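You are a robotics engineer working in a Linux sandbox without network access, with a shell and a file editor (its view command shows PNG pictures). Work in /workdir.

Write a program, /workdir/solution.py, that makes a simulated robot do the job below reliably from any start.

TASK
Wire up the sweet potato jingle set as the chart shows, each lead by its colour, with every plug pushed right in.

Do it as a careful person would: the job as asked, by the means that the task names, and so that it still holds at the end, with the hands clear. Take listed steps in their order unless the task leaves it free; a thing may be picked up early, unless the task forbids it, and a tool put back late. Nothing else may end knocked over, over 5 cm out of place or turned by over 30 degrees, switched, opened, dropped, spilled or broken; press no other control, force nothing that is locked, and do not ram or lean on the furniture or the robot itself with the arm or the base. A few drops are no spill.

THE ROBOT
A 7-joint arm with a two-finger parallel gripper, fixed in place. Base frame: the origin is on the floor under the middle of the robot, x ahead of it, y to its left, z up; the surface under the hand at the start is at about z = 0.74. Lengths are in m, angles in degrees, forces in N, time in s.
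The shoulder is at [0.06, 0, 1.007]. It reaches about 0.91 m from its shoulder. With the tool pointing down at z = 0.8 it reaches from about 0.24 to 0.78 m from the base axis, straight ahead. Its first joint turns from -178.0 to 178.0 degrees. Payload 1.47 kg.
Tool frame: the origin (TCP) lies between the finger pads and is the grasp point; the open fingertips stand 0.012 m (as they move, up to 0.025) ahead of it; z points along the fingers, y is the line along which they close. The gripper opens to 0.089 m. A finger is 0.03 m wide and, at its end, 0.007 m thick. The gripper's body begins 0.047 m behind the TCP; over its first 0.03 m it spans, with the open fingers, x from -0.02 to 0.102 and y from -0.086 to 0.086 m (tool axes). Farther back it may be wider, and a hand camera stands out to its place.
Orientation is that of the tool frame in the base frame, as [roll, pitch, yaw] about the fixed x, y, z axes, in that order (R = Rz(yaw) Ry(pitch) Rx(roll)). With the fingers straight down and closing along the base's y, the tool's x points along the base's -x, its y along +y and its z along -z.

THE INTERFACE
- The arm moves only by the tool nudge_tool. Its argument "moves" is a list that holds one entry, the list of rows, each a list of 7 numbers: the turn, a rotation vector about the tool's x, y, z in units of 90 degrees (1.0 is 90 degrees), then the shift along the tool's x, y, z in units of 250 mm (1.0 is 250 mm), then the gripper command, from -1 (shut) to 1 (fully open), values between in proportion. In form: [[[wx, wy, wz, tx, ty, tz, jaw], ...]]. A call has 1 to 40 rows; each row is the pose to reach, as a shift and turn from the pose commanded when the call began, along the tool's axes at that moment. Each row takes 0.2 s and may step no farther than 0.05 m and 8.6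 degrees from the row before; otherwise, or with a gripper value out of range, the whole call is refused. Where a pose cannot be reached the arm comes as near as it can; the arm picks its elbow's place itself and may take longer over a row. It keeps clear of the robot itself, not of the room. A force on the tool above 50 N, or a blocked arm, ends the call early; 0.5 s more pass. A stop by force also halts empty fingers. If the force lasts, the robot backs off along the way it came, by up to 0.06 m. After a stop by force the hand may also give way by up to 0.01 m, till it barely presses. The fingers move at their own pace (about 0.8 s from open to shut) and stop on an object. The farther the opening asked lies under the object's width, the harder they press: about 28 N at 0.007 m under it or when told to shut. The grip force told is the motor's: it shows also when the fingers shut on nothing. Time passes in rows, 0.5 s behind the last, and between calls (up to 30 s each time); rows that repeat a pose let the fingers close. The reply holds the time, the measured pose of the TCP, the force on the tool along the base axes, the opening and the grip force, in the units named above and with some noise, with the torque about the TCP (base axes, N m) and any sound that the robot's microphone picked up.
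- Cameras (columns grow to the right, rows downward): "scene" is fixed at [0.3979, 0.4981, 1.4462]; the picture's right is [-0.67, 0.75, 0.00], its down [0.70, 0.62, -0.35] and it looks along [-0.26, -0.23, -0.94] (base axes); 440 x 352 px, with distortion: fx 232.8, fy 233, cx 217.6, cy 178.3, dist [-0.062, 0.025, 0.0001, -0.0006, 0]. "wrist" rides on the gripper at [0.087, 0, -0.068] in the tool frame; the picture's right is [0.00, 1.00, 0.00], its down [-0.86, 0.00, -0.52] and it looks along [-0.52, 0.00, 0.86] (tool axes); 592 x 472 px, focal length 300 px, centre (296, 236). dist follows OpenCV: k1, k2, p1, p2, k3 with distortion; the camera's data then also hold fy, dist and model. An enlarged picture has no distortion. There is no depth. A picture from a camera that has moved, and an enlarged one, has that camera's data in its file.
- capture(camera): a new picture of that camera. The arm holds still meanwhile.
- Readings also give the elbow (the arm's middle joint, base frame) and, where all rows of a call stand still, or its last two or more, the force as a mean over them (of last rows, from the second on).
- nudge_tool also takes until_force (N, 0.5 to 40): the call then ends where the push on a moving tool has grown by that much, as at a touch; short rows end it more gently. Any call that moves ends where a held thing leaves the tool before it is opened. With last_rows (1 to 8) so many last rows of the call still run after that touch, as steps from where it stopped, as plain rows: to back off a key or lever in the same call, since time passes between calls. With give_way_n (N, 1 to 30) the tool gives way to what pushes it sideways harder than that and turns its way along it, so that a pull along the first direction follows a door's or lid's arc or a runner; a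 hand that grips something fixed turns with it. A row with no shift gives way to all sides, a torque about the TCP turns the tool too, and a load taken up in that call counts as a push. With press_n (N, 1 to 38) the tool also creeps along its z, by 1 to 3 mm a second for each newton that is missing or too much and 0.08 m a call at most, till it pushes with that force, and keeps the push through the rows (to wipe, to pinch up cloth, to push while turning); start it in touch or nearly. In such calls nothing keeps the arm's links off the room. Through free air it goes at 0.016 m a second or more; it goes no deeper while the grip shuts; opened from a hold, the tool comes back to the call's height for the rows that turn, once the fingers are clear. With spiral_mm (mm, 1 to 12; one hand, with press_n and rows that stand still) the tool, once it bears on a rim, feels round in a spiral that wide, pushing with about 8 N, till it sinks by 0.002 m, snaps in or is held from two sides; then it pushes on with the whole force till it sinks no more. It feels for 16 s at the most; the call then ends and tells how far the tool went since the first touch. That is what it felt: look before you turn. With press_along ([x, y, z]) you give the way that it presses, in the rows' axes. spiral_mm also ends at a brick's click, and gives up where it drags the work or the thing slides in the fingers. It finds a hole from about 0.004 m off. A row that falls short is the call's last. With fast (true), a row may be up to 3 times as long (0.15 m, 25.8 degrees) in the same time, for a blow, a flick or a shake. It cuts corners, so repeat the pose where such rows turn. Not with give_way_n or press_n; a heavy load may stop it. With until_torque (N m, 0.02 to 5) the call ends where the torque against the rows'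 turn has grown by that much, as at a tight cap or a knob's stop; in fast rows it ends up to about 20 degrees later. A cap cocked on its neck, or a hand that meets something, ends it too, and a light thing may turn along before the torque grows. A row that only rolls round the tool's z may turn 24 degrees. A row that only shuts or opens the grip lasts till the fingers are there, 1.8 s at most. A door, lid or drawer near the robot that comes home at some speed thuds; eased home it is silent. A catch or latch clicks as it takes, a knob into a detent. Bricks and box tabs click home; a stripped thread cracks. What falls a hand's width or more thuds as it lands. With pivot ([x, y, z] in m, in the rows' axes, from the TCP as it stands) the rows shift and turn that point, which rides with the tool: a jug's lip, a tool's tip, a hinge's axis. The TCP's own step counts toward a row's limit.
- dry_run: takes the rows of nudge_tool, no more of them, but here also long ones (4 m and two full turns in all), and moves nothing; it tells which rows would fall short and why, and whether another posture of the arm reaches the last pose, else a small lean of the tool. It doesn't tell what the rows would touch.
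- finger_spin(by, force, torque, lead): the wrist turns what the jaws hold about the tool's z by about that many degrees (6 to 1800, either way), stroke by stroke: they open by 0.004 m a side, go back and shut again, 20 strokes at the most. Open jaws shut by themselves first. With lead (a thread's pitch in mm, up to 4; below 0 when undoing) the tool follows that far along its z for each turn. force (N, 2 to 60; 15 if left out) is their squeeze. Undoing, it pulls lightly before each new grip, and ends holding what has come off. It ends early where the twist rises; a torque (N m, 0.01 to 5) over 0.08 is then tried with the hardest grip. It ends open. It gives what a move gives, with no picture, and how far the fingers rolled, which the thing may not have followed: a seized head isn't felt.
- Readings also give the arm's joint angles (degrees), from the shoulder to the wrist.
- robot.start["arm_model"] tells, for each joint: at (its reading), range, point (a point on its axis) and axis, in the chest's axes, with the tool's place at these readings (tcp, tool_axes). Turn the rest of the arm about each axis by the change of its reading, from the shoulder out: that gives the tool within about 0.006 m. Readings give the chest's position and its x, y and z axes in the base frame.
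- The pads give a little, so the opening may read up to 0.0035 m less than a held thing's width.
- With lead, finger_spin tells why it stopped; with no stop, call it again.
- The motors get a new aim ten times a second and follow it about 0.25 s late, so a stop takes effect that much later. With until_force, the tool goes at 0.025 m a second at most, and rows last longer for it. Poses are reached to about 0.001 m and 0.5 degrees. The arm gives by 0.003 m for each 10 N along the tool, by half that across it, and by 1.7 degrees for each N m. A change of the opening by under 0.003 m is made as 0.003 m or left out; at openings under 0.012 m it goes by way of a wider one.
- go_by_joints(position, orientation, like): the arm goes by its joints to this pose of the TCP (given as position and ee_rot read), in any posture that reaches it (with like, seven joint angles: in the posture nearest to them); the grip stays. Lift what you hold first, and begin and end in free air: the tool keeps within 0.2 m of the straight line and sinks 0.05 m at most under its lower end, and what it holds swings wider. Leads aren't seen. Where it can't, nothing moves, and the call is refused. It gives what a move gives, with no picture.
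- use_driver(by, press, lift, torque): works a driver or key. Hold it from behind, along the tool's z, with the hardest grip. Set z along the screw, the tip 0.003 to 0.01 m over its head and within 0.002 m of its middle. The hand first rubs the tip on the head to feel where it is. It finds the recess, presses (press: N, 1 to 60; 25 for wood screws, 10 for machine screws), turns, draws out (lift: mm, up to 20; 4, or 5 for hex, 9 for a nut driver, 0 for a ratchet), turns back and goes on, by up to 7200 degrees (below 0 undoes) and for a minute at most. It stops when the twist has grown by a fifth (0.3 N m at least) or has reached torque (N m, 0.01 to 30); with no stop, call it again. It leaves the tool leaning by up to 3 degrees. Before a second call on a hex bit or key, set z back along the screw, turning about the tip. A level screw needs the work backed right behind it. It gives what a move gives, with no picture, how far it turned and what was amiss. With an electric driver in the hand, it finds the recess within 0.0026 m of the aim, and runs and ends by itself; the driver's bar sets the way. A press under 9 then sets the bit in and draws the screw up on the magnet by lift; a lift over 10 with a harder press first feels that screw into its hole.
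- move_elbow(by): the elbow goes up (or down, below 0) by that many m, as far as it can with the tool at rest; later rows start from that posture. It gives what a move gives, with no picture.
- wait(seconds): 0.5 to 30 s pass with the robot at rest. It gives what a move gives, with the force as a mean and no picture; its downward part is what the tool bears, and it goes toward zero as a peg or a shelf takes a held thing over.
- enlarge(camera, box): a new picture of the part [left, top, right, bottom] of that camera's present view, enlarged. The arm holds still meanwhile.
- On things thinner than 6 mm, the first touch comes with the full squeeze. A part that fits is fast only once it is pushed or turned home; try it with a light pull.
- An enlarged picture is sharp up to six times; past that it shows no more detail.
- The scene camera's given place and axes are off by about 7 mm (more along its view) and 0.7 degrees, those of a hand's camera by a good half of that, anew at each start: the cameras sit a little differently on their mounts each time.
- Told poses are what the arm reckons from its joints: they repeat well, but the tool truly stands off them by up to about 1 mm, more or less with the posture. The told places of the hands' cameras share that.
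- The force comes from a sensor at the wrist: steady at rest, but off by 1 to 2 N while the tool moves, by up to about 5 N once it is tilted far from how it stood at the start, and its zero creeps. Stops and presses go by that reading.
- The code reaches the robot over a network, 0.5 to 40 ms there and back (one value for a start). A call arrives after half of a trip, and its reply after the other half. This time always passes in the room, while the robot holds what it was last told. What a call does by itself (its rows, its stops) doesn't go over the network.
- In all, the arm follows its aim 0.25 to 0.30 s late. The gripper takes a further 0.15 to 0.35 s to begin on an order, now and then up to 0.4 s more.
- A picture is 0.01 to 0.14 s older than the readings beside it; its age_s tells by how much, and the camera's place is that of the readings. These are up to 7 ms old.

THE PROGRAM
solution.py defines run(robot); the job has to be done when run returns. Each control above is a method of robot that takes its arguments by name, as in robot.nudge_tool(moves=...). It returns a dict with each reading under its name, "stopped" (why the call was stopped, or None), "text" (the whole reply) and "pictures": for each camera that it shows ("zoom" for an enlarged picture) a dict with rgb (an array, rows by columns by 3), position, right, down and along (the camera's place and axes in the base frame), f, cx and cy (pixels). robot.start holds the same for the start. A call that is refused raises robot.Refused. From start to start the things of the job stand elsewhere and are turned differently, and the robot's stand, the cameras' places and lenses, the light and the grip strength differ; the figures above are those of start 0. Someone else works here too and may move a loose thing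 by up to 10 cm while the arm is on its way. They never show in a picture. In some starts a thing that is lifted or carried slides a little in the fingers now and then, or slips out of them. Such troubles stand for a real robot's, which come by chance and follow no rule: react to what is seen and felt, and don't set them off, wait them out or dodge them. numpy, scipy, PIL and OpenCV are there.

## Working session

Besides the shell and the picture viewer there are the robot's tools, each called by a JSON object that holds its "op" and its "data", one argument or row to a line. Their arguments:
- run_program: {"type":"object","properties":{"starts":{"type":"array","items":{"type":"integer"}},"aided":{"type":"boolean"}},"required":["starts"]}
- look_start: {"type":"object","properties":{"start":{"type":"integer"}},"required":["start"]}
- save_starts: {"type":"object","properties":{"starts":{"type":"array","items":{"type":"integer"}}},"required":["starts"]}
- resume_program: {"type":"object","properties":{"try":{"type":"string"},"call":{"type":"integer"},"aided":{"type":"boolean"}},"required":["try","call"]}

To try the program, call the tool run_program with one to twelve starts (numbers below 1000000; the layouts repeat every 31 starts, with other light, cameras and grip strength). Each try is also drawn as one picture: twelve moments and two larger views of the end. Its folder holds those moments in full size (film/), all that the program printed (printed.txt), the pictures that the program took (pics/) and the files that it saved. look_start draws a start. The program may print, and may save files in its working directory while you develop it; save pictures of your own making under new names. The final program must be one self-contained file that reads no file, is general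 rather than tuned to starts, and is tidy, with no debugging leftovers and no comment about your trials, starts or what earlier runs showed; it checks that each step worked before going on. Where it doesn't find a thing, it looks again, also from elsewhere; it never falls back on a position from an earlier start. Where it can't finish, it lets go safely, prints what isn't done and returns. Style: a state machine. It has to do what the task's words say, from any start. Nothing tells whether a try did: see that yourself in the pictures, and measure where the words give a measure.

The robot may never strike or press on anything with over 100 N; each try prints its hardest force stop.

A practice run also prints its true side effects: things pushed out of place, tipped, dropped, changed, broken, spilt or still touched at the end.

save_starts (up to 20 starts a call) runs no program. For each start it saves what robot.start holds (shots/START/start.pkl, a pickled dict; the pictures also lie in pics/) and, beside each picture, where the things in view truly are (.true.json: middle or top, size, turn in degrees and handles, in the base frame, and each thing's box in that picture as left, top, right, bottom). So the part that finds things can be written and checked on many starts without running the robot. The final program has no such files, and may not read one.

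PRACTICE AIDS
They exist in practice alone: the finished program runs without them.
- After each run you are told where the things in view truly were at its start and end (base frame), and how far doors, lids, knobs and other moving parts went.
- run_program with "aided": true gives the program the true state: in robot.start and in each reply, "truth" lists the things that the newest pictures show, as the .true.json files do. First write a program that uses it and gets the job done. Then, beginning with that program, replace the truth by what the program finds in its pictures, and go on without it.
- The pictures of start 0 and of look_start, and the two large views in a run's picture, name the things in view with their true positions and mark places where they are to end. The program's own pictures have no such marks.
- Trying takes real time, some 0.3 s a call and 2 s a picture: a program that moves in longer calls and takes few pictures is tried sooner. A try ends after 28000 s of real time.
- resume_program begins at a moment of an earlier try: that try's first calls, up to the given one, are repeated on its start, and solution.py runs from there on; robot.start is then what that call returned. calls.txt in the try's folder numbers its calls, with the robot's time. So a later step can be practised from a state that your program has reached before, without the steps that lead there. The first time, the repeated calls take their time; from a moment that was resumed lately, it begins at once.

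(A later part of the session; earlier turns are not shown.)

```bash
cd /workdir && wc -l src/* dev/*.py && cat src/10_common.py src/20_calibration.py
```

```text
  209 src/10_common.py
   67 src/20_calibration.py
  121 src/30_units.py
   80 src/32_sockets.py
  119 src/40_plugs.py
  134 src/50_hand.py
  110 src/60_planning.py
  280 src/70_job.py
   50 dev/ba.py
   51 dev/base.py
   10 dev/bp.py
    6 dev/build.py
   51 dev/fing.py
   34 dev/geo.py
   35 dev/geo2.py
   15 dev/mont.py
   14 dev/t_bias.py
   15 dev/t_cal.py
   26 dev/t_model.py
   21 dev/t_plug.py
   15 dev/t_sock.py
   11 dev/t_units.py
   15 dev/util.py
   43 dev/wrap.py
   19 dev/x_push.py
   27 dev/x_survey.py
 1578 total
"""Wires up the jingle set: each lead goes from its unit to the player, as the chart shows.

Headings are in degrees about the vertical. The hand's heading is the way its camera looks, which
is also the way that a held plug points; its lean tips the fingers toward that heading.
"""
from dataclasses import dataclass

import cv2
import numpy as np
from scipy import ndimage
from scipy.optimize import least_squares
from scipy.spatial.transform import Rotation

UP = np.array([0.0, 0.0, 1.0])
FLIP = np.array([-1.0, 1.0, -1.0])
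TABLE_Z = 0.74
SOCKET_Z = TABLE_Z + 0.034
LYING_Z = TABLE_Z + 0.007
SOCKET_PITCH = 0.0475
UNIT_DEPTH = 0.08
BARREL_RING = 0.00375
JACK_RING = 0.00275
COLOURS = ("red", "green", "blue", "yellow")
ORDER = ("blue", "green", "red", "yellow")
CHART_ROWS = ("battery", "sensor", "speaker", "lantern")
TALL_PARTS = {"sensor": [(0.038, 0.075, 0.028, 0.152)], "speaker": [(0.036, 0.08, 0.037, 0.152)],
              "lantern": [(0.028, 0.13, 0.05, 0.18), (0.042, 0.12, 0.04, 0.225)],
              "player": [(0.14, 0.3, 0.3, 0.27)]}
MOST_TRIES = 3

SHOULDER = np.array([0.06, 0.0, 1.007])
UPPER_ARM, FOREARM, FOREARM_CRANK = 0.2977, 0.3512, 12.75
WRIST_BACK, WRIST_OFFSET = 0.247, 0.076
LONGEST_SPAN, WIDEST_TURN = 0.64, 173.0

FULL_OPENING = 0.0888
FINGER_TIP = 0.025
FINGER_HALF = 0.016
FINGER_THICK = 0.007
CAMERA_IN_TOOL = np.array([0.0866, -0.0004, -0.0669])
CAMERA_TILT = 31.16
CAMERA_AXES = Rotation.from_euler("YZ", [-CAMERA_TILT, 90.0], degrees=True).as_matrix()

BODY_HALF = np.array([0.0138, 0.0069, 0.0069])
BODY_ROUND = 0.0028
SLEEVE_END = -0.024
NOSE_FREE = 0.003
PIN_LENGTH = {"red": 0.0095, "yellow": 0.0095, "green": 0.014, "blue": 0.014}
WOOD = np.array([205.0, 170.0, 115.0])


# ---------------------------------------------------------------- geometry

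def way(heading):
    angle = np.radians(heading)
    return np.array([np.cos(angle), np.sin(angle), 0.0])


def heading_of(vector):
    return float(np.degrees(np.arctan2(vector[1], vector[0])))


def wrap(angle):
    return (angle + 180.0) % 360.0 - 180.0


def at_height(point, z):
    return np.array([point[0], point[1], z])


def flat_distance(a, b):
    return float(np.hypot(a[0] - b[0], a[1] - b[1]))


def frame(heading, pitch=0.0, roll=0.0):
    """Axes (ahead, left, up) of a thing with that heading, its nose raised by pitch."""
    return Rotation.from_euler("ZYX", [heading, -pitch, roll], degrees=True).as_matrix()


def angles_of(axes):
    return Rotation.from_matrix(axes).as_euler("ZYX", degrees=True) * [1.0, -1.0, 1.0]


def tool_axes(angles):
    return frame(*angles) * FLIP


def grid(*axes):
    return np.stack(np.meshgrid(*axes, indexing="ij"), -1).reshape(-1, len(axes)).astype(float)


# ---------------------------------------------------------------- pictures

def sample(image, uv, outside=np.nan):
    """Values of a float image at pixel places of any shape (..., 2)."""
    uv = np.asarray(uv, np.float32)
    flat = uv.reshape(-1, uv.shape[-2] if uv.ndim > 1 else 1, 2)
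    values = cv2.remap(image, flat[..., 0], flat[..., 1], cv2.INTER_LINEAR,
                       borderMode=cv2.BORDER_CONSTANT, borderValue=(outside,) * 4)
    return values.reshape(uv.shape[:-1] + image.shape[2:])


def ramp(value, low, high):
    return np.clip((value - low) / (high - low), 0.0, 1.0).astype(np.float32)


class View:
    """A picture with its camera. mount is the camera's error (mm, degrees) in its own axes."""

    def __init__(self, picture, mount=np.zeros(6), gain=np.ones(3)):
        self.rgb = picture["rgb"].astype(np.float32) * np.asarray(gain, np.float32)
        self.f = picture["f"]
        self.centre = np.array([picture["cx"], picture["cy"]]) - 0.5
        u, _, v = np.linalg.svd(np.column_stack([picture[k] for k in ("right", "down", "along")]))
        self.told = np.array(picture["position"], float), u @ v
        self.tool_axes = self.told[1] @ CAMERA_AXES.T
        self.tcp = self.told[0] - self.tool_axes @ CAMERA_IN_TOOL
        self.maps = {}
        self.picture, self.mount, self.gain = picture, mount, gain  #dev
        self.set_mount(mount)

    def set_mount(self, mount):
        position, axes = self.told
        self.position = position + axes @ mount[:3] * 1e-3
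        self.axes = axes @ Rotation.from_rotvec(mount[3:], degrees=True).as_matrix()

    def project(self, points):
        local = (np.asarray(points) - self.position) @ self.axes
        return local[..., :2] / np.maximum(local[..., 2:], 1e-3) * self.f + self.centre

    def rays(self, uv):
        flat = (np.asarray(uv, float) - self.centre) / self.f
        return np.concatenate([flat, np.ones_like(flat[..., :1])], -1) @ self.axes.T

    def on_plane(self, uv, point, normal):
        rays = self.rays(uv)
        return self.position + rays * ((point - self.position) @ normal / (rays @ normal))[..., None]

    def on_level(self, uv, z):
        return self.on_plane(uv, UP * z, UP)

    def look_up(self, name, points, outside=np.nan):
        return sample(self.map(name), self.project(points), outside)

    def behind_fingers(self, points):
        """Which points the wide open fingers may hide."""
        slope = (self.project(points) - self.centre) / self.f
        return (slope[..., 1] > 0.1) & (np.abs(slope[..., 0]) > 0.3)

    def map(self, name):
        """How much each pixel looks like the named stuff, from 0 to 1."""
        if name not in self.maps:
            self.maps[name] = self._make_map(name)
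        return self.maps[name]

    def _make_map(self, name):
        if name == "grey":
            return self.rgb.mean(2) / 255.0
        if name == "finger":
            return ramp(cv2.GaussianBlur(self.rgb.max(2), (0, 0), 0.7), 120, 70)
        if name == "table":
            return cv2.medianBlur(np.uint8(self.map("wood") * 255), 11) / np.float32(255)
        if name == "lead":
            return np.max([self.map(colour) for colour in COLOURS], 0)
        if name == "ink":
            log = np.log(cv2.GaussianBlur(self.map("grey"), (0, 0), 0.6) + 0.1)
            coarse = cv2.medianBlur(np.uint8(np.clip(self.map("grey") * 255, 0, 255)), 13)
            contrast = np.abs(log - np.log(coarse / np.float32(255) + 0.1)) * (1 - self.map("lead"))
            return ramp(cv2.GaussianBlur(contrast, (0, 0), 1.0), 0.06, 0.25)
        r, g, b = cv2.split(cv2.GaussianBlur(self.rgb, (0, 0), 0.7))
        total = r + g + b + 20.0
        warm = (r - b) / total
        if name == "red":
            return ramp((r - g - np.abs(g - b)) / total, 0.08, 0.26)
        if name == "green":
            return ramp((g - np.maximum(r, b)) / total, 0.02, 0.16)
        if name == "blue":
            return ramp((b - np.maximum(r, g)) / total, 0.02, 0.18) * ramp(b - r, 10, 30)
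        if name == "yellow":
            return ramp((np.minimum(r, g) - b) / total, 0.14, 0.24)
        if name == "wood":
            return (ramp(warm, 0.125, 0.15) * ramp(total, 170, 230) * ramp((r - g) / total, 0.17, 0.13)
                    * (1 - self.map("lead")))
        if name == "white":
            return ramp(warm, 0.15, 0.125) * ramp(total, 220, 280) * (1 - self.map("lead"))
        if name == "black":
            return ramp(total, 260, 200) * ramp((r - g) / total, 0.13, 0.08)
        return ramp(total, 320, 260) * ramp((r - g) / total, 0.09, 0.14)  # brown


def wood_gain(rgb):
    """Colour gains that give the table its usual colour, or None where no table shows."""
    rgb = rgb.reshape(-1, 3)
    r, g, b = rgb.T
    wood = (r > g * 1.02) & (r < g * 1.45) & (g > b * 1.15) & (g < b * 2.0) & (r > 80)
    return WOOD / np.median(rgb[wood], 0) if wood.mean() > 0.05 else None


def find_edges(inside, rgb, uv, normals, reach):
    """Offsets along the normals to where the inside map ends; NaN where no such edge is."""
    steps = np.arange(-reach - 3.0, reach + 3.01, 0.5)
    places = uv[:, None] + normals[:, None] * steps[:, None]
    profile = sample(inside, places)
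    falls = (profile[:, :-1] >= 0.5) & (profile[:, 1:] < 0.5) & (np.abs(steps[:-1]) <= reach)
    nearest = np.argmin(np.where(falls, np.abs(steps[:-1] + 0.25), np.inf), 1)
    slope = (np.diff(np.nan_to_num(sample(rgb, places)), axis=1) ** 2).sum(2)
    weight = slope ** 2 * (np.abs(np.arange(len(steps) - 1) - nearest[:, None]) <= 5) + 1e-9
    offsets = (weight * (steps[:-1] + 0.25)).sum(1) / weight.sum(1)
    return np.where(falls.any(1) & np.isfinite(profile).all(1), offsets, np.nan)


# ---------------------------------------------------------------- the hand's camera

def edge_offsets(view, inside, edges, reach):
    """Finds model edges (point, direction, outward side) in a picture.

    Gives the found pixel places, the outward normals there and which edges were found.
    """
    uv = view.project(edges[:, 0])
    along = view.project(edges[:, 0] + edges[:, 1] * 1e-3) - uv
    normals = along[:, ::-1] * [1, -1] / np.linalg.norm(along, axis=1, keepdims=True)
    outward = view.project(edges[:, 0] + edges[:, 2] * 1e-3) - uv
    normals *= np.sign((outward * normals).sum(1, keepdims=True))
    offsets = find_edges(inside, view.rgb, uv, normals, reach)
    found = np.isfinite(offsets)
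    return (uv + normals * offsets[:, None])[found], normals[found], found


def finger_edges(view, opening):
    """Points on the outline of the two fingers, each with its direction and outward side."""
    wide = opening > 0.05
    tip, pad = (9.8 if wide else 22.7), opening * 500.0
    lines = [((15.9, pad + 3, tip), (15.9, pad + 6, tip), (0, 0, 1), 4),
             ((15.9, pad + 7, tip - 3), (15.9, pad + 7, tip - 11), (0, 1, 0), 6),
             ((9, pad, tip + 1), (-10, pad, tip + 1), (0, -1, 0), 8),
             ((-14.4, pad, tip - 6), (-14.4, pad, tip - 30), (0, -1, 0), 8),
             ((7.8, pad + 14, tip - 13), (7.8, pad + 14, tip - 25), (0, 1, 0), 8)]
    if not wide:
        lines.append(((7.8, pad + 8.3, tip - 8.9), (7.8, pad + 13, tip - 8.9), (0, 0, 1), 3))
    edges = np.array([(point * 1e-3, np.subtract(end, start) / 20.0, side)
                      for start, end, side, count in lines for point in np.linspace(start, end, count)])
    edges = np.concatenate([edges, edges * [1, -1, 1]]) @ view.tool_axes.T
    edges[:, 0] += view.tcp
    return edges


def fit_mount(shots):
    """The camera's error from (view, opening) pairs, or None where the fingers don't show well."""
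    spread = np.array([3.0, 3.0, 5.0, 0.3, 0.3, 0.3])
    models = [(view, finger_edges(view, opening)) for view, opening in shots]
    shifts = grid(np.arange(-10, 11), np.arange(-10, 11), np.arange(-16, 17, 1.5))
    score = 0.0
    for view, edges in models:
        view.set_mount(np.zeros(6))
        points = edges[:, 0] - (shifts @ view.axes.T * 1e-3)[:, None]
        score += (view.look_up("finger", points - edges[:, 2] * 0.001, 0.0)
                  - view.look_up("finger", points + edges[:, 2] * 0.001, 0.0)).sum(1)
    mount = np.r_[shifts[np.argmax(score)], 0.0, 0.0, 0.0]
    for reach in (10, 5, 3):
        seen = []
        for view, edges in models:
            view.set_mount(mount)
            uv, normals, found = edge_offsets(view, view.map("finger"), edges, reach)
            seen.append((view, edges[found, 0], uv, normals))

        def misfit(trial):
            parts = []
            for view, points, uv, normals in seen:
                view.set_mount(trial)
                parts.append(((view.project(points) - uv) * normals).sum(1) * 2000.0 / view.f)
            return np.concatenate(parts + [trial / spread])

        result = least_squares(misfit, mount, loss="soft_l1", max_nfev=20)
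        mount = result.x
    matched = (np.abs(result.fun[:-6]) < 3.0).sum()
    return mount if matched > 0.65 * sum(len(edges) for _, edges in models) else None
```

```bash
cd /workdir && cat src/30_units.py src/32_sockets.py
```

```text
# ---------------------------------------------------------------- units and chart

class Plan:
    """A square of the table as seen from above, in cells of that size."""

    def __init__(self, centre, half, cell):
        self.corner, self.cell = at_height(centre, 0.0) - [half, half, 0.0], cell
        steps = np.arange(0.0, 2 * half, cell)
        self.points = self.corner + grid(steps, steps, [0.0]).reshape(len(steps), -1, 3)

    def layers(self, views, name, z):
        """The named map of each view at height z; NaN where the view doesn't show the place."""
        points = self.points + UP * z
        return np.array([np.where(view.behind_fingers(points), np.nan, view.look_up(name, points))
                         for view in views], np.float32)

    def best(self, score):
        return self.points.reshape(-1, 3)[np.argmax(score)]

    def distance(self, point):
        return np.linalg.norm((self.points - point)[..., :2], axis=-1)

    def offsets(self, reach, heading):
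        """How far ahead and to the left each cell of a stencil lies."""
        steps = np.arange(-round(reach / self.cell), round(reach / self.cell) + 1) * self.cell
        local = grid(steps, steps, [0.0]).reshape(len(steps), -1, 3) @ frame(heading)
        return local[..., 0], local[..., 1]


def mean_under(image, stencil):
    return cv2.filter2D(image, -1, np.float32(stencil / stencil.sum()), borderType=cv2.BORDER_CONSTANT)


def mean_seen(layers):
    return np.float32(np.nansum(layers, 0) / np.maximum(np.isfinite(layers).sum(0), 1))


@dataclass
class Unit:
    """A box of the set. face is the middle of its socket row; heading leads into that face."""
    name: str
    colour: str
    width: float
    lean: float
    rings: tuple
    face: np.ndarray = None
    heading: float = 0.0

    def socket(self, index=0):
        """The mouth of a socket, counted from the left."""
        return self.face + way(self.heading + 90) * ((len(self.rings) - 1) / 2 - index) * SOCKET_PITCH

    def local(self, points):
        return (np.asarray(points) - at_height(self.face, TABLE_Z)) @ frame(self.heading)

    def covers(self, points, margin=0.0):
        local = self.local(points)
        return ((np.abs(local[..., 0] - UNIT_DEPTH / 2) < UNIT_DEPTH / 2 + margin)
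                & (np.abs(local[..., 1]) < self.width / 2 + margin))


def jingle_set():
    """The units in the order in which the set stands, from the left."""
    return [Unit("battery", "black", 0.07, 0.0, (BARREL_RING,)),
            Unit("sensor", "white", 0.05, 9.0, (JACK_RING,)),
            Unit("player", "white", 0.195, 3.0, (BARREL_RING, JACK_RING, JACK_RING, BARREL_RING)),
            Unit("speaker", "black", 0.07, 10.0, (JACK_RING,)),
            Unit("lantern", "brown", 0.07, 14.0, (BARREL_RING,))]


def footprint_score(plan, free, stuff, width, heading):
    """How well each cell suits as the middle of the face of a box with bare table around it."""
    ahead, left = plan.offsets(np.hypot(width / 2, 0.05) + 0.02, heading)
    beyond = np.maximum(np.abs(left) - width / 2, -ahead)
    inside = ramp(beyond, 0.002, -0.002) * (ahead < 0.05)
    rim = ramp(beyond, -0.002, 0.002) * (beyond < 0.018) * (ahead < 0.022)
    score = mean_under(stuff, inside) * mean_under(free, rim * (ahead < 0))
    for end in (left > width / 2 - 0.02, left < 0.02 - width / 2):
        score *= mean_under(free, rim * end * (ahead > 0)) * mean_under(1 - free, inside * end * (ahead < 0.02))
    return np.sqrt(np.maximum(score, 0.0))


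def row_beside(player, plan, scores):
    """The best places of the other units in a row with the player, and their summed score."""
    units, local = jingle_set(), player.local(plan.points)
    found, total = {"player": player}, 0.0
    for side, wing in ((1, units[1::-1]), (-1, units[3:])):
        edge = player.width / 2
        for unit in wing:
            gap = side * local[..., 1] - edge - unit.width / 2
            score = scores[unit.name] * ((np.abs(local[..., 0]) < 0.05) & (gap > 0.02) & (gap < 0.16))
            if score.max() < 0.2:
                break
            unit.face, unit.heading = plan.best(score) + UP * SOCKET_Z, player.heading
            found[unit.name], total = unit, total + score.max()
            edge = side * player.local(unit.face)[1] + unit.width / 2
    return found, total


def find_units(views, bearing):
    """Rough places of the units by their footprints; those that don't show are left out."""
    plan = Plan(way(bearing) * 0.6, 0.56, 0.004)
    levels = TABLE_Z + np.array([0.005, 0.02, 0.035])
    free = np.nan_to_num(np.concatenate([plan.layers(views, "table", z) for z in levels[:2]])).max(0)
    stuff = {colour: (1 - free) * mean_seen(np.concatenate([plan.layers(views, colour, z) for z in levels]))
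             for colour in ("white", "black", "brown")}
    best, best_total = {}, 0.0
    for heading in bearing + np.arange(-45, 46, 3):
        scores = {unit.name: footprint_score(plan, free, stuff[unit.colour], unit.width, heading)
                  for unit in jingle_set()}
        left_over = scores["player"]
        while left_over.max() > 0.2:
            player = jingle_set()[2]
            player.face, player.heading = plan.best(left_over) + UP * SOCKET_Z, float(heading)
            found, total = row_beside(player, plan, scores)
            if total + 2 * left_over.max() > best_total:
                best, best_total = found, total + 2 * left_over.max()
            left_over = left_over * (plan.distance(player.face) > 0.08)
    return best


def face_image(view, name, centre, heading, across, heights):
    """The named map on an upright plane through centre: one row for each height above it."""
    points = centre + heights[:, None, None] * UP + across[:, None] * way(heading + 90)
    return view.look_up(name, points), points


def find_ring(view, centre, heading, radius, reach, surround=0.01):
    """The mouth of the socket near centre, or None: a dark spot in a lighter ring on a plain face."""
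    cell = 0.0002
    steps = np.arange(-reach - surround, reach + surround, cell)
    grey, points = face_image(view, "grey", centre, heading, steps, steps)
    light = cv2.GaussianBlur(np.log(np.nan_to_num(grey) + 0.1), (0, 0), 1.0)
    middle = cv2.GaussianBlur(light, (0, 0), radius / cell / 3)
    rises = np.array([ndimage.shift(light, way(angle)[:2] * (radius - 0.0001) / cell, order=1, mode="nearest")
                      - middle for angle in range(0, 360, 20)])
    distance = np.linalg.norm(grid(*[np.arange(-surround, surround + cell / 2, cell)] * 2), axis=1)
    around = ((distance > radius + 0.0012) & (distance < surround)).reshape(2 * round(surround / cell) + 1, -1)
    clutter = mean_under(np.abs(light - middle), around) + 0.005
    score = np.minimum(np.sort(rises, 0)[2], 0.5) / clutter * (np.abs(points - centre).max(2) < reach)
    find_ring.dbg = score.max(), clutter.ravel()[np.argmax(score)], (score * (np.linalg.norm(points - points.reshape(-1, 3)[np.argmax(score)], axis=2) > .004)).max()  #dev
    if score.max() < 7.0:
        return None
    near = np.linalg.norm(points - points.reshape(-1, 3)[np.argmax(score)], axis=2) < 0.002
    strength = rises.mean(0) * near
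    weight = np.maximum(strength - 0.85 * strength.max(), 0.0)
    return view.on_level(view.project(np.tensordot(weight, points, 2) / weight.sum()), SOCKET_Z)


def face_heading(view, unit):
    """The heading at which the edges and the lettering of a face lie most nearly level."""
    across = np.arange(0.005 - unit.width / 2, unit.width / 2 - 0.005, 0.0005)
    heights = np.arange(-0.04, 0.035, 0.00025)
    headings = unit.heading + np.arange(-12, 12.1, 0.25)
    sharpness = []
    for heading in headings:
        grey, _ = face_image(view, "grey", unit.face, heading, across, heights)
        lead, _ = face_image(view, "lead", unit.face, heading, across, heights)
        plain = cv2.dilate(np.nan_to_num(lead), np.ones((13, 5))) < 0.6
        sharpness.append((np.nansum(np.gradient(grey, axis=0) * plain, 1) ** 2).sum())
    return float(headings[np.argmax(ndimage.gaussian_filter1d(sharpness, 2.0))])


def refine_unit(view, unit, reach=0.022):
    """Sets the unit's face and heading from a near view of its sockets; tells whether they showed."""
    mouths = {index: find_ring(view, unit.socket(index), unit.heading, radius, reach)
              for index, radius in enumerate(unit.rings)}
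    mouths = {index: mouth for index, mouth in mouths.items() if mouth is not None}
    if len(mouths) < min(len(unit.rings), 3):
        return False
    if len(mouths) > 1:
        pitch = np.polyfit(list(mouths), np.array(list(mouths.values())), 1)[0]
        unit.pitch = np.linalg.norm(pitch)  #dev
        if abs(np.linalg.norm(pitch) - SOCKET_PITCH) > 0.002:
            return False
        unit.heading = heading_of(pitch) + 90.0
    shifts = np.array([mouth - unit.socket(index) for index, mouth in mouths.items()])
    unit.face = unit.face + shifts.mean(0)
    if len(mouths) == 1:
        unit.heading = face_heading(view, unit)
    return np.ptp(shifts, axis=0).max() < 0.003


def read_chart(view, player):
    """The colours of the chart's lines from the top down, or None where they don't all show."""
    across, heights = np.arange(-0.16, 0.16, 0.002), np.arange(-0.1, 0.22, 0.002)
    lines = []
    for colour in COLOURS:
        image, _ = face_image(view, colour, player.face + way(player.heading) * 0.19, player.heading,
                              across, heights)
        bars = cv2.morphologyEx(cv2.dilate(np.nan_to_num(image), np.ones((7, 1))), cv2.MORPH_OPEN, np.ones((1, 35)))
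        labels, count = ndimage.label(bars > 0.12)
        if count == 0:
            return None
        strongest = 1 + np.argmax(ndimage.sum(bars, labels, range(1, count + 1)))
        lines.append((*ndimage.center_of_mass(labels == strongest), colour))
    rows, columns, colours = zip(*sorted(lines, reverse=True))
    gaps = -np.diff(rows)
    return colours if gaps.min() > max(8, 0.5 * gaps.max()) and np.ptp(columns) < 30 else None
```

```bash
cd /workdir && cat src/40_plugs.py src/50_hand.py
```

```text
# ---------------------------------------------------------------- plugs

@dataclass
class Plug:
    """A plug's body: its middle, and its axes (along the pin, left, up)."""
    colour: str
    centre: np.ndarray
    axes: np.ndarray

    @property
    def heading(self):
        return heading_of(self.axes[:, 0])

    def along(self, distance):
        return self.centre + self.axes[:, 0] * distance

    def changed(self, change):
        """The plug shifted (mm) and turned (degrees) in its own axes."""
        return Plug(self.colour, self.centre + self.axes @ change[:3] * 1e-3,
                    self.axes @ Rotation.from_rotvec(change[3:6], degrees=True).as_matrix())

    def seen_from(self, origin, axes):
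        return Plug(self.colour, (self.centre - origin) @ axes, axes.T @ self.axes)

    def placed_at(self, origin, axes):
        return Plug(self.colour, origin + axes @ self.centre, axes @ self.axes)

    def distance(self, points):
        """How far points lie outside the body and its sleeve."""
        local = (points - self.centre) @ self.axes
        body = np.linalg.norm(np.maximum(np.abs(local) - BODY_HALF + BODY_ROUND, 0.0), axis=-1) - BODY_ROUND
        x = np.clip(local[..., 0], SLEEVE_END - 0.01, 0.0)
        sleeve = np.linalg.norm(local - x[..., None] * [1, 0, 0], axis=-1) - sleeve_radius(x)
        return np.minimum(body, sleeve)

    def outline(self, camera):
        """Points of the outline seen from the camera, each with its direction and outward side."""
        eye, core, edges = (camera - self.centre) @ self.axes, BODY_HALF - BODY_ROUND, []
        corners = grid(*[(-1, 1)] * 3) * core

        def outward(point, direction):
            normal = np.cross(direction, eye - point)
            return normal / np.linalg.norm(normal)

        for direction in np.concatenate([np.eye(3), -np.eye(3)]):
            if abs(direction @ eye) > 0.93 * np.linalg.norm(eye):
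                continue
            middles = corners * (direction == 0)
            middle = max(middles, key=lambda m: ((m - middles) @ outward(m, direction)).min())
            side = outward(middle, direction)
            edges += [(middle + direction * core * share + side * BODY_ROUND, direction, side)
                      for share in np.linspace(-1, 1, 7)]
            if direction[0]:
                edges += [([x, 0, 0] + side * sleeve_radius(x), direction, side)
                          for x in np.linspace(SLEEVE_END + 0.001, -0.017, 4)]
        edges = np.array(edges) @ self.axes.T
        edges[:, 0] += self.centre
        beside = edges[:, 0] + edges[:, 2] * 0.0008
        sight = (beside - camera) / np.linalg.norm(beside - camera, axis=1, keepdims=True)
        clear = self.distance(beside[:, None] + sight[:, None] * np.linspace(-0.03, 0.03, 31)[:, None])
        return edges[clear.min(1) > 0.0003]


def sleeve_radius(x):
    return np.interp(x, [SLEEVE_END - 0.002, SLEEVE_END, -BODY_HALF[0]], [0.002, 0.00275, 0.0042])


def spot_plugs(plan, image, colour):
    """Plugs that lie on the table in a plan of one colour, the clearest first."""
    best, headings = np.zeros_like(image), np.zeros_like(image)
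    for heading in range(0, 360, 10):
        ahead, left = plan.offsets(0.034, heading)
        aside = np.abs(left)
        body = mean_under(image, (np.abs(ahead) < 0.0135) & (aside < 0.007))
        flanks = mean_under(image, (np.abs(ahead + 0.004) < 0.017) & (np.abs(aside - 0.011) < 0.003))
        nose = mean_under(image, (np.abs(ahead - 0.02) < 0.004) & (aside < 0.005))
        sleeve = mean_under(image, (np.abs(ahead + 0.023) < 0.007) & (aside < 0.002))
        score = body ** 2 * (1 - 0.7 * flanks) * (1 - 0.8 * nose) * (0.5 + 0.5 * sleeve)
        headings[score > best] = heading
        best = np.maximum(best, score)
    plugs = []
    while best.max() > 0.16 and len(plugs) < 4:
        centre = plan.best(best) + UP * LYING_Z
        plugs.append(Plug(colour, centre, frame(headings.ravel()[np.argmax(best)])))
        plugs[-1].score = best.max()  #dev
        best *= plugs[-1].distance(plan.points + UP * LYING_Z) > 0.004
    return plugs


def fit_plug(views, guess, spread):
    """The plug fitted to its outline in the views, and the share of that outline that was found.

    spread tells how far it may well be from the guess (mm and degrees, in its own axes).
    """
    change, spread = np.zeros(7), np.r_[spread, 0.1]
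    for reach in (0.005, 0.003, 0.0015, 0.001):
        plug, planes, expected = guess.changed(change), [], 0
        for view in views:
            edges = plug.outline(view.position)
            pixels = max(2.0, round(reach * view.f / np.linalg.norm(plug.centre - view.position)))
            uv, normals, found = edge_offsets(view, view.map(plug.colour), edges, pixels)
            across = np.cross(view.rays(uv + normals[:, ::-1] * [-1, 1]), view.rays(uv))
            across /= np.linalg.norm(across, axis=1, keepdims=True)
            planes.append(np.column_stack([(edges[found, 0] - plug.centre) @ plug.axes, across,
                                           across @ view.position]))
            expected += len(edges)
        planes = np.concatenate(planes)

        def gaps(trial):
            moved = guess.changed(trial)
            points = moved.centre + planes[:, :3] @ moved.axes.T
            return ((points * planes[:, 3:6]).sum(1) - planes[:, 6]) * 1e3 + trial[6]

        change = least_squares(lambda trial: np.r_[gaps(trial) / (250 * reach), trial / spread], change,
                               loss="soft_l1", max_nfev=15).x
    fit_plug.dbg = change, np.median(np.abs(gaps(change))) if len(planes) else 9  #dev
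    return guess.changed(change), (np.abs(gaps(change)) < 0.5).sum() / expected


# ---------------------------------------------------------------- the hand

def radial(position):
    return heading_of(position - SHOULDER)


def wrist_heading(position, heading):
    """The heading as the wrist counts it at that place: its stop lies on the way out from the shoulder."""
    return radial(position) + (heading - radial(position)) % 360.0


def posture(position, angles):
    """The span from shoulder to wrist and the last joint's angle at that pose, with the elbow on top."""
    x, y, z = tool_axes(angles).T
    outward = way(radial(position))
    for _ in range(8):
        wrist = position - WRIST_BACK * z - WRIST_OFFSET * outward - SHOULDER
        span = np.linalg.norm(wrist)
        bend = np.arccos(np.clip((span ** 2 + FOREARM ** 2 - UPPER_ARM ** 2) / (2 * span * FOREARM), -1, 1))
        forearm = frame(heading_of(wrist), np.degrees(np.arcsin(wrist[2] / span) - bend) - FOREARM_CRANK)[:, 0]
        outward = forearm - z * (forearm @ z)
        outward /= np.linalg.norm(outward)
    upright = radial(position) + 180.0 - angles[0]
    return span, upright + wrap(heading_of([outward @ x, -outward @ y]) - upright)


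def within_reach(position, angles):
    span, turn = posture(position, angles)
    return span < LONGEST_SPAN and abs(turn) < WIDEST_TURN


def tilt_of(angles):
    return Rotation.from_matrix(frame(*angles) @ frame(angles[0]).T).as_rotvec(degrees=True)


def camera_pose(target, heading, dip, distance):
    """The pose from which the camera looks down by dip at the target, as near that heading as can be."""
    for change in (0, -6, 6, -12, 12, -20, 20):
        angles = np.array([heading + change, 90.0 - dip - CAMERA_TILT, 0.0])
        position = target - tool_axes(angles) @ (CAMERA_IN_TOOL + CAMERA_AXES[:, 2] * distance)
        angles[0] = wrist_heading(position, angles[0])
        if within_reach(position, angles):
            break
    return position, angles


class Hand:
    """Moves the tool to places with angles (heading, lean, roll), and takes pictures."""

    def __init__(self, robot):
        self.robot = robot
        self.mount, self.gain = np.zeros(6), np.ones(3)
        self.opening = FULL_OPENING
        self._read(robot.start)

    def _read(self, reply):
        self.reply = reply
        self.position, self.force = np.array(reply["position"], float), np.array(reply["force"], float)
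        self.width, self.joints = reply["width"], np.array(reply["joint angles"], float)
        self.axes = Rotation.from_euler("xyz", reply["ee_rot"], degrees=True).as_matrix()
        self.angles = angles_of(self.axes * FLIP)
        counted = radial(self.position) + 180.0 - self.joints[6]
        self.angles[0] = counted + wrap(self.angles[0] - counted)

    def _rows(self, position, angles, shares):
        jaw = float(np.clip(2 * self.opening / FULL_OPENING - 1, -1, 1))
        start, end = (np.r_[tilt_of(pose), pose[0]] for pose in (self.angles, angles))
        rows = []
        for share in shares:
            *tilt, heading = start + (end - start) * share
            axes = Rotation.from_rotvec(tilt, degrees=True).as_matrix() @ tool_axes([heading])
            turn = Rotation.from_matrix(self.axes.T @ axes).as_rotvec(degrees=True)
            shift = (position - self.position) @ self.axes * share
            rows.append([*map(float, turn / 90.0), *map(float, shift / 0.25), jaw])
        return rows

    def move(self, position=None, angles=None, step=0.04, hold=0, **options):
        """Goes in a straight line, turning evenly; tells whether nothing stopped it."""
        position = self.position if position is None else np.asarray(position, float)
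        angles = self.angles if angles is None else np.asarray(angles, float)
        for _ in range(8):
            turn = np.linalg.norm(tilt_of(angles) - tilt_of(self.angles) + UP * (angles[0] - self.angles[0]))
            count = 1 + int(max(np.linalg.norm(position - self.position) / step, turn / 7.5))
            shares = np.minimum(np.arange(1, count + hold + 1) / count, 1.0)
            self._read(self.robot.nudge_tool(moves=[self._rows(position, angles, shares[:40])], **options))
            if self.reply["stopped"] or "out of reach" in self.reply["text"]:
                break
            if len(shares) <= 40:
                return True
        return False

    def settle(self, position, angles, **options):
        """Goes to a near pose and works off what is left of the way."""
        for _ in range(3):
            if not self.move(position, angles, step=0.01, hold=2, **options):
                return False
            if np.linalg.norm(position - self.position) < 0.0005:
                break
        return True

    def straighten(self, position, angles):
        """Rises and goes to a pose by the joints, so that the elbow ends on top."""
        self.move(at_height(self.position, max(self.position[2], position[2])))
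        orientation = Rotation.from_matrix(tool_axes(angles)).as_euler("xyz", degrees=True)
        like = [radial(position), 0.0, 0.0, 110.0, 0.0, 70.0, float(np.clip(posture(position, angles)[1], -175, 175))]
        try:
            self._read(self.robot.go_by_joints(position=[*map(float, position)],
                                               orientation=[*map(float, orientation)], like=like))
        except self.robot.Refused:
            self.move(angles=(radial(self.position) + 180.0, 0.0, 0.0))

    def set_opening(self, opening):
        rows = 3 + int(abs(opening - self.width) / 0.02)
        self.opening = opening
        self.move(hold=rows)

    def look(self, box=None):
        if box is None:
            picture = self.robot.capture(camera="wrist")["pictures"]["wrist"]
        else:
            picture = self.robot.enlarge(camera="wrist", box=[int(edge) for edge in box])["pictures"]["zoom"]
        return View(picture, self.mount, self.gain)

    def look_at(self, point, size):
        """An enlarged picture of about that width round a point."""
        whole = self.robot.start["pictures"]["wrist"]
        limits = np.array(whole["rgb"].shape[1::-1], float)
        local = ((point - self.position) @ self.axes - CAMERA_IN_TOOL) @ CAMERA_AXES - self.mount[:3] * 1e-3
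        scale = whole["f"] / max(local[2], 0.03)
        half = limits / 2 * np.clip(size * scale / limits[0], 1 / 6, 1)
        centre = np.clip(local[:2] * scale + [whole["cx"], whole["cy"]], half, limits - half)
        return self.look([*(centre - half), *(centre + half)])
```

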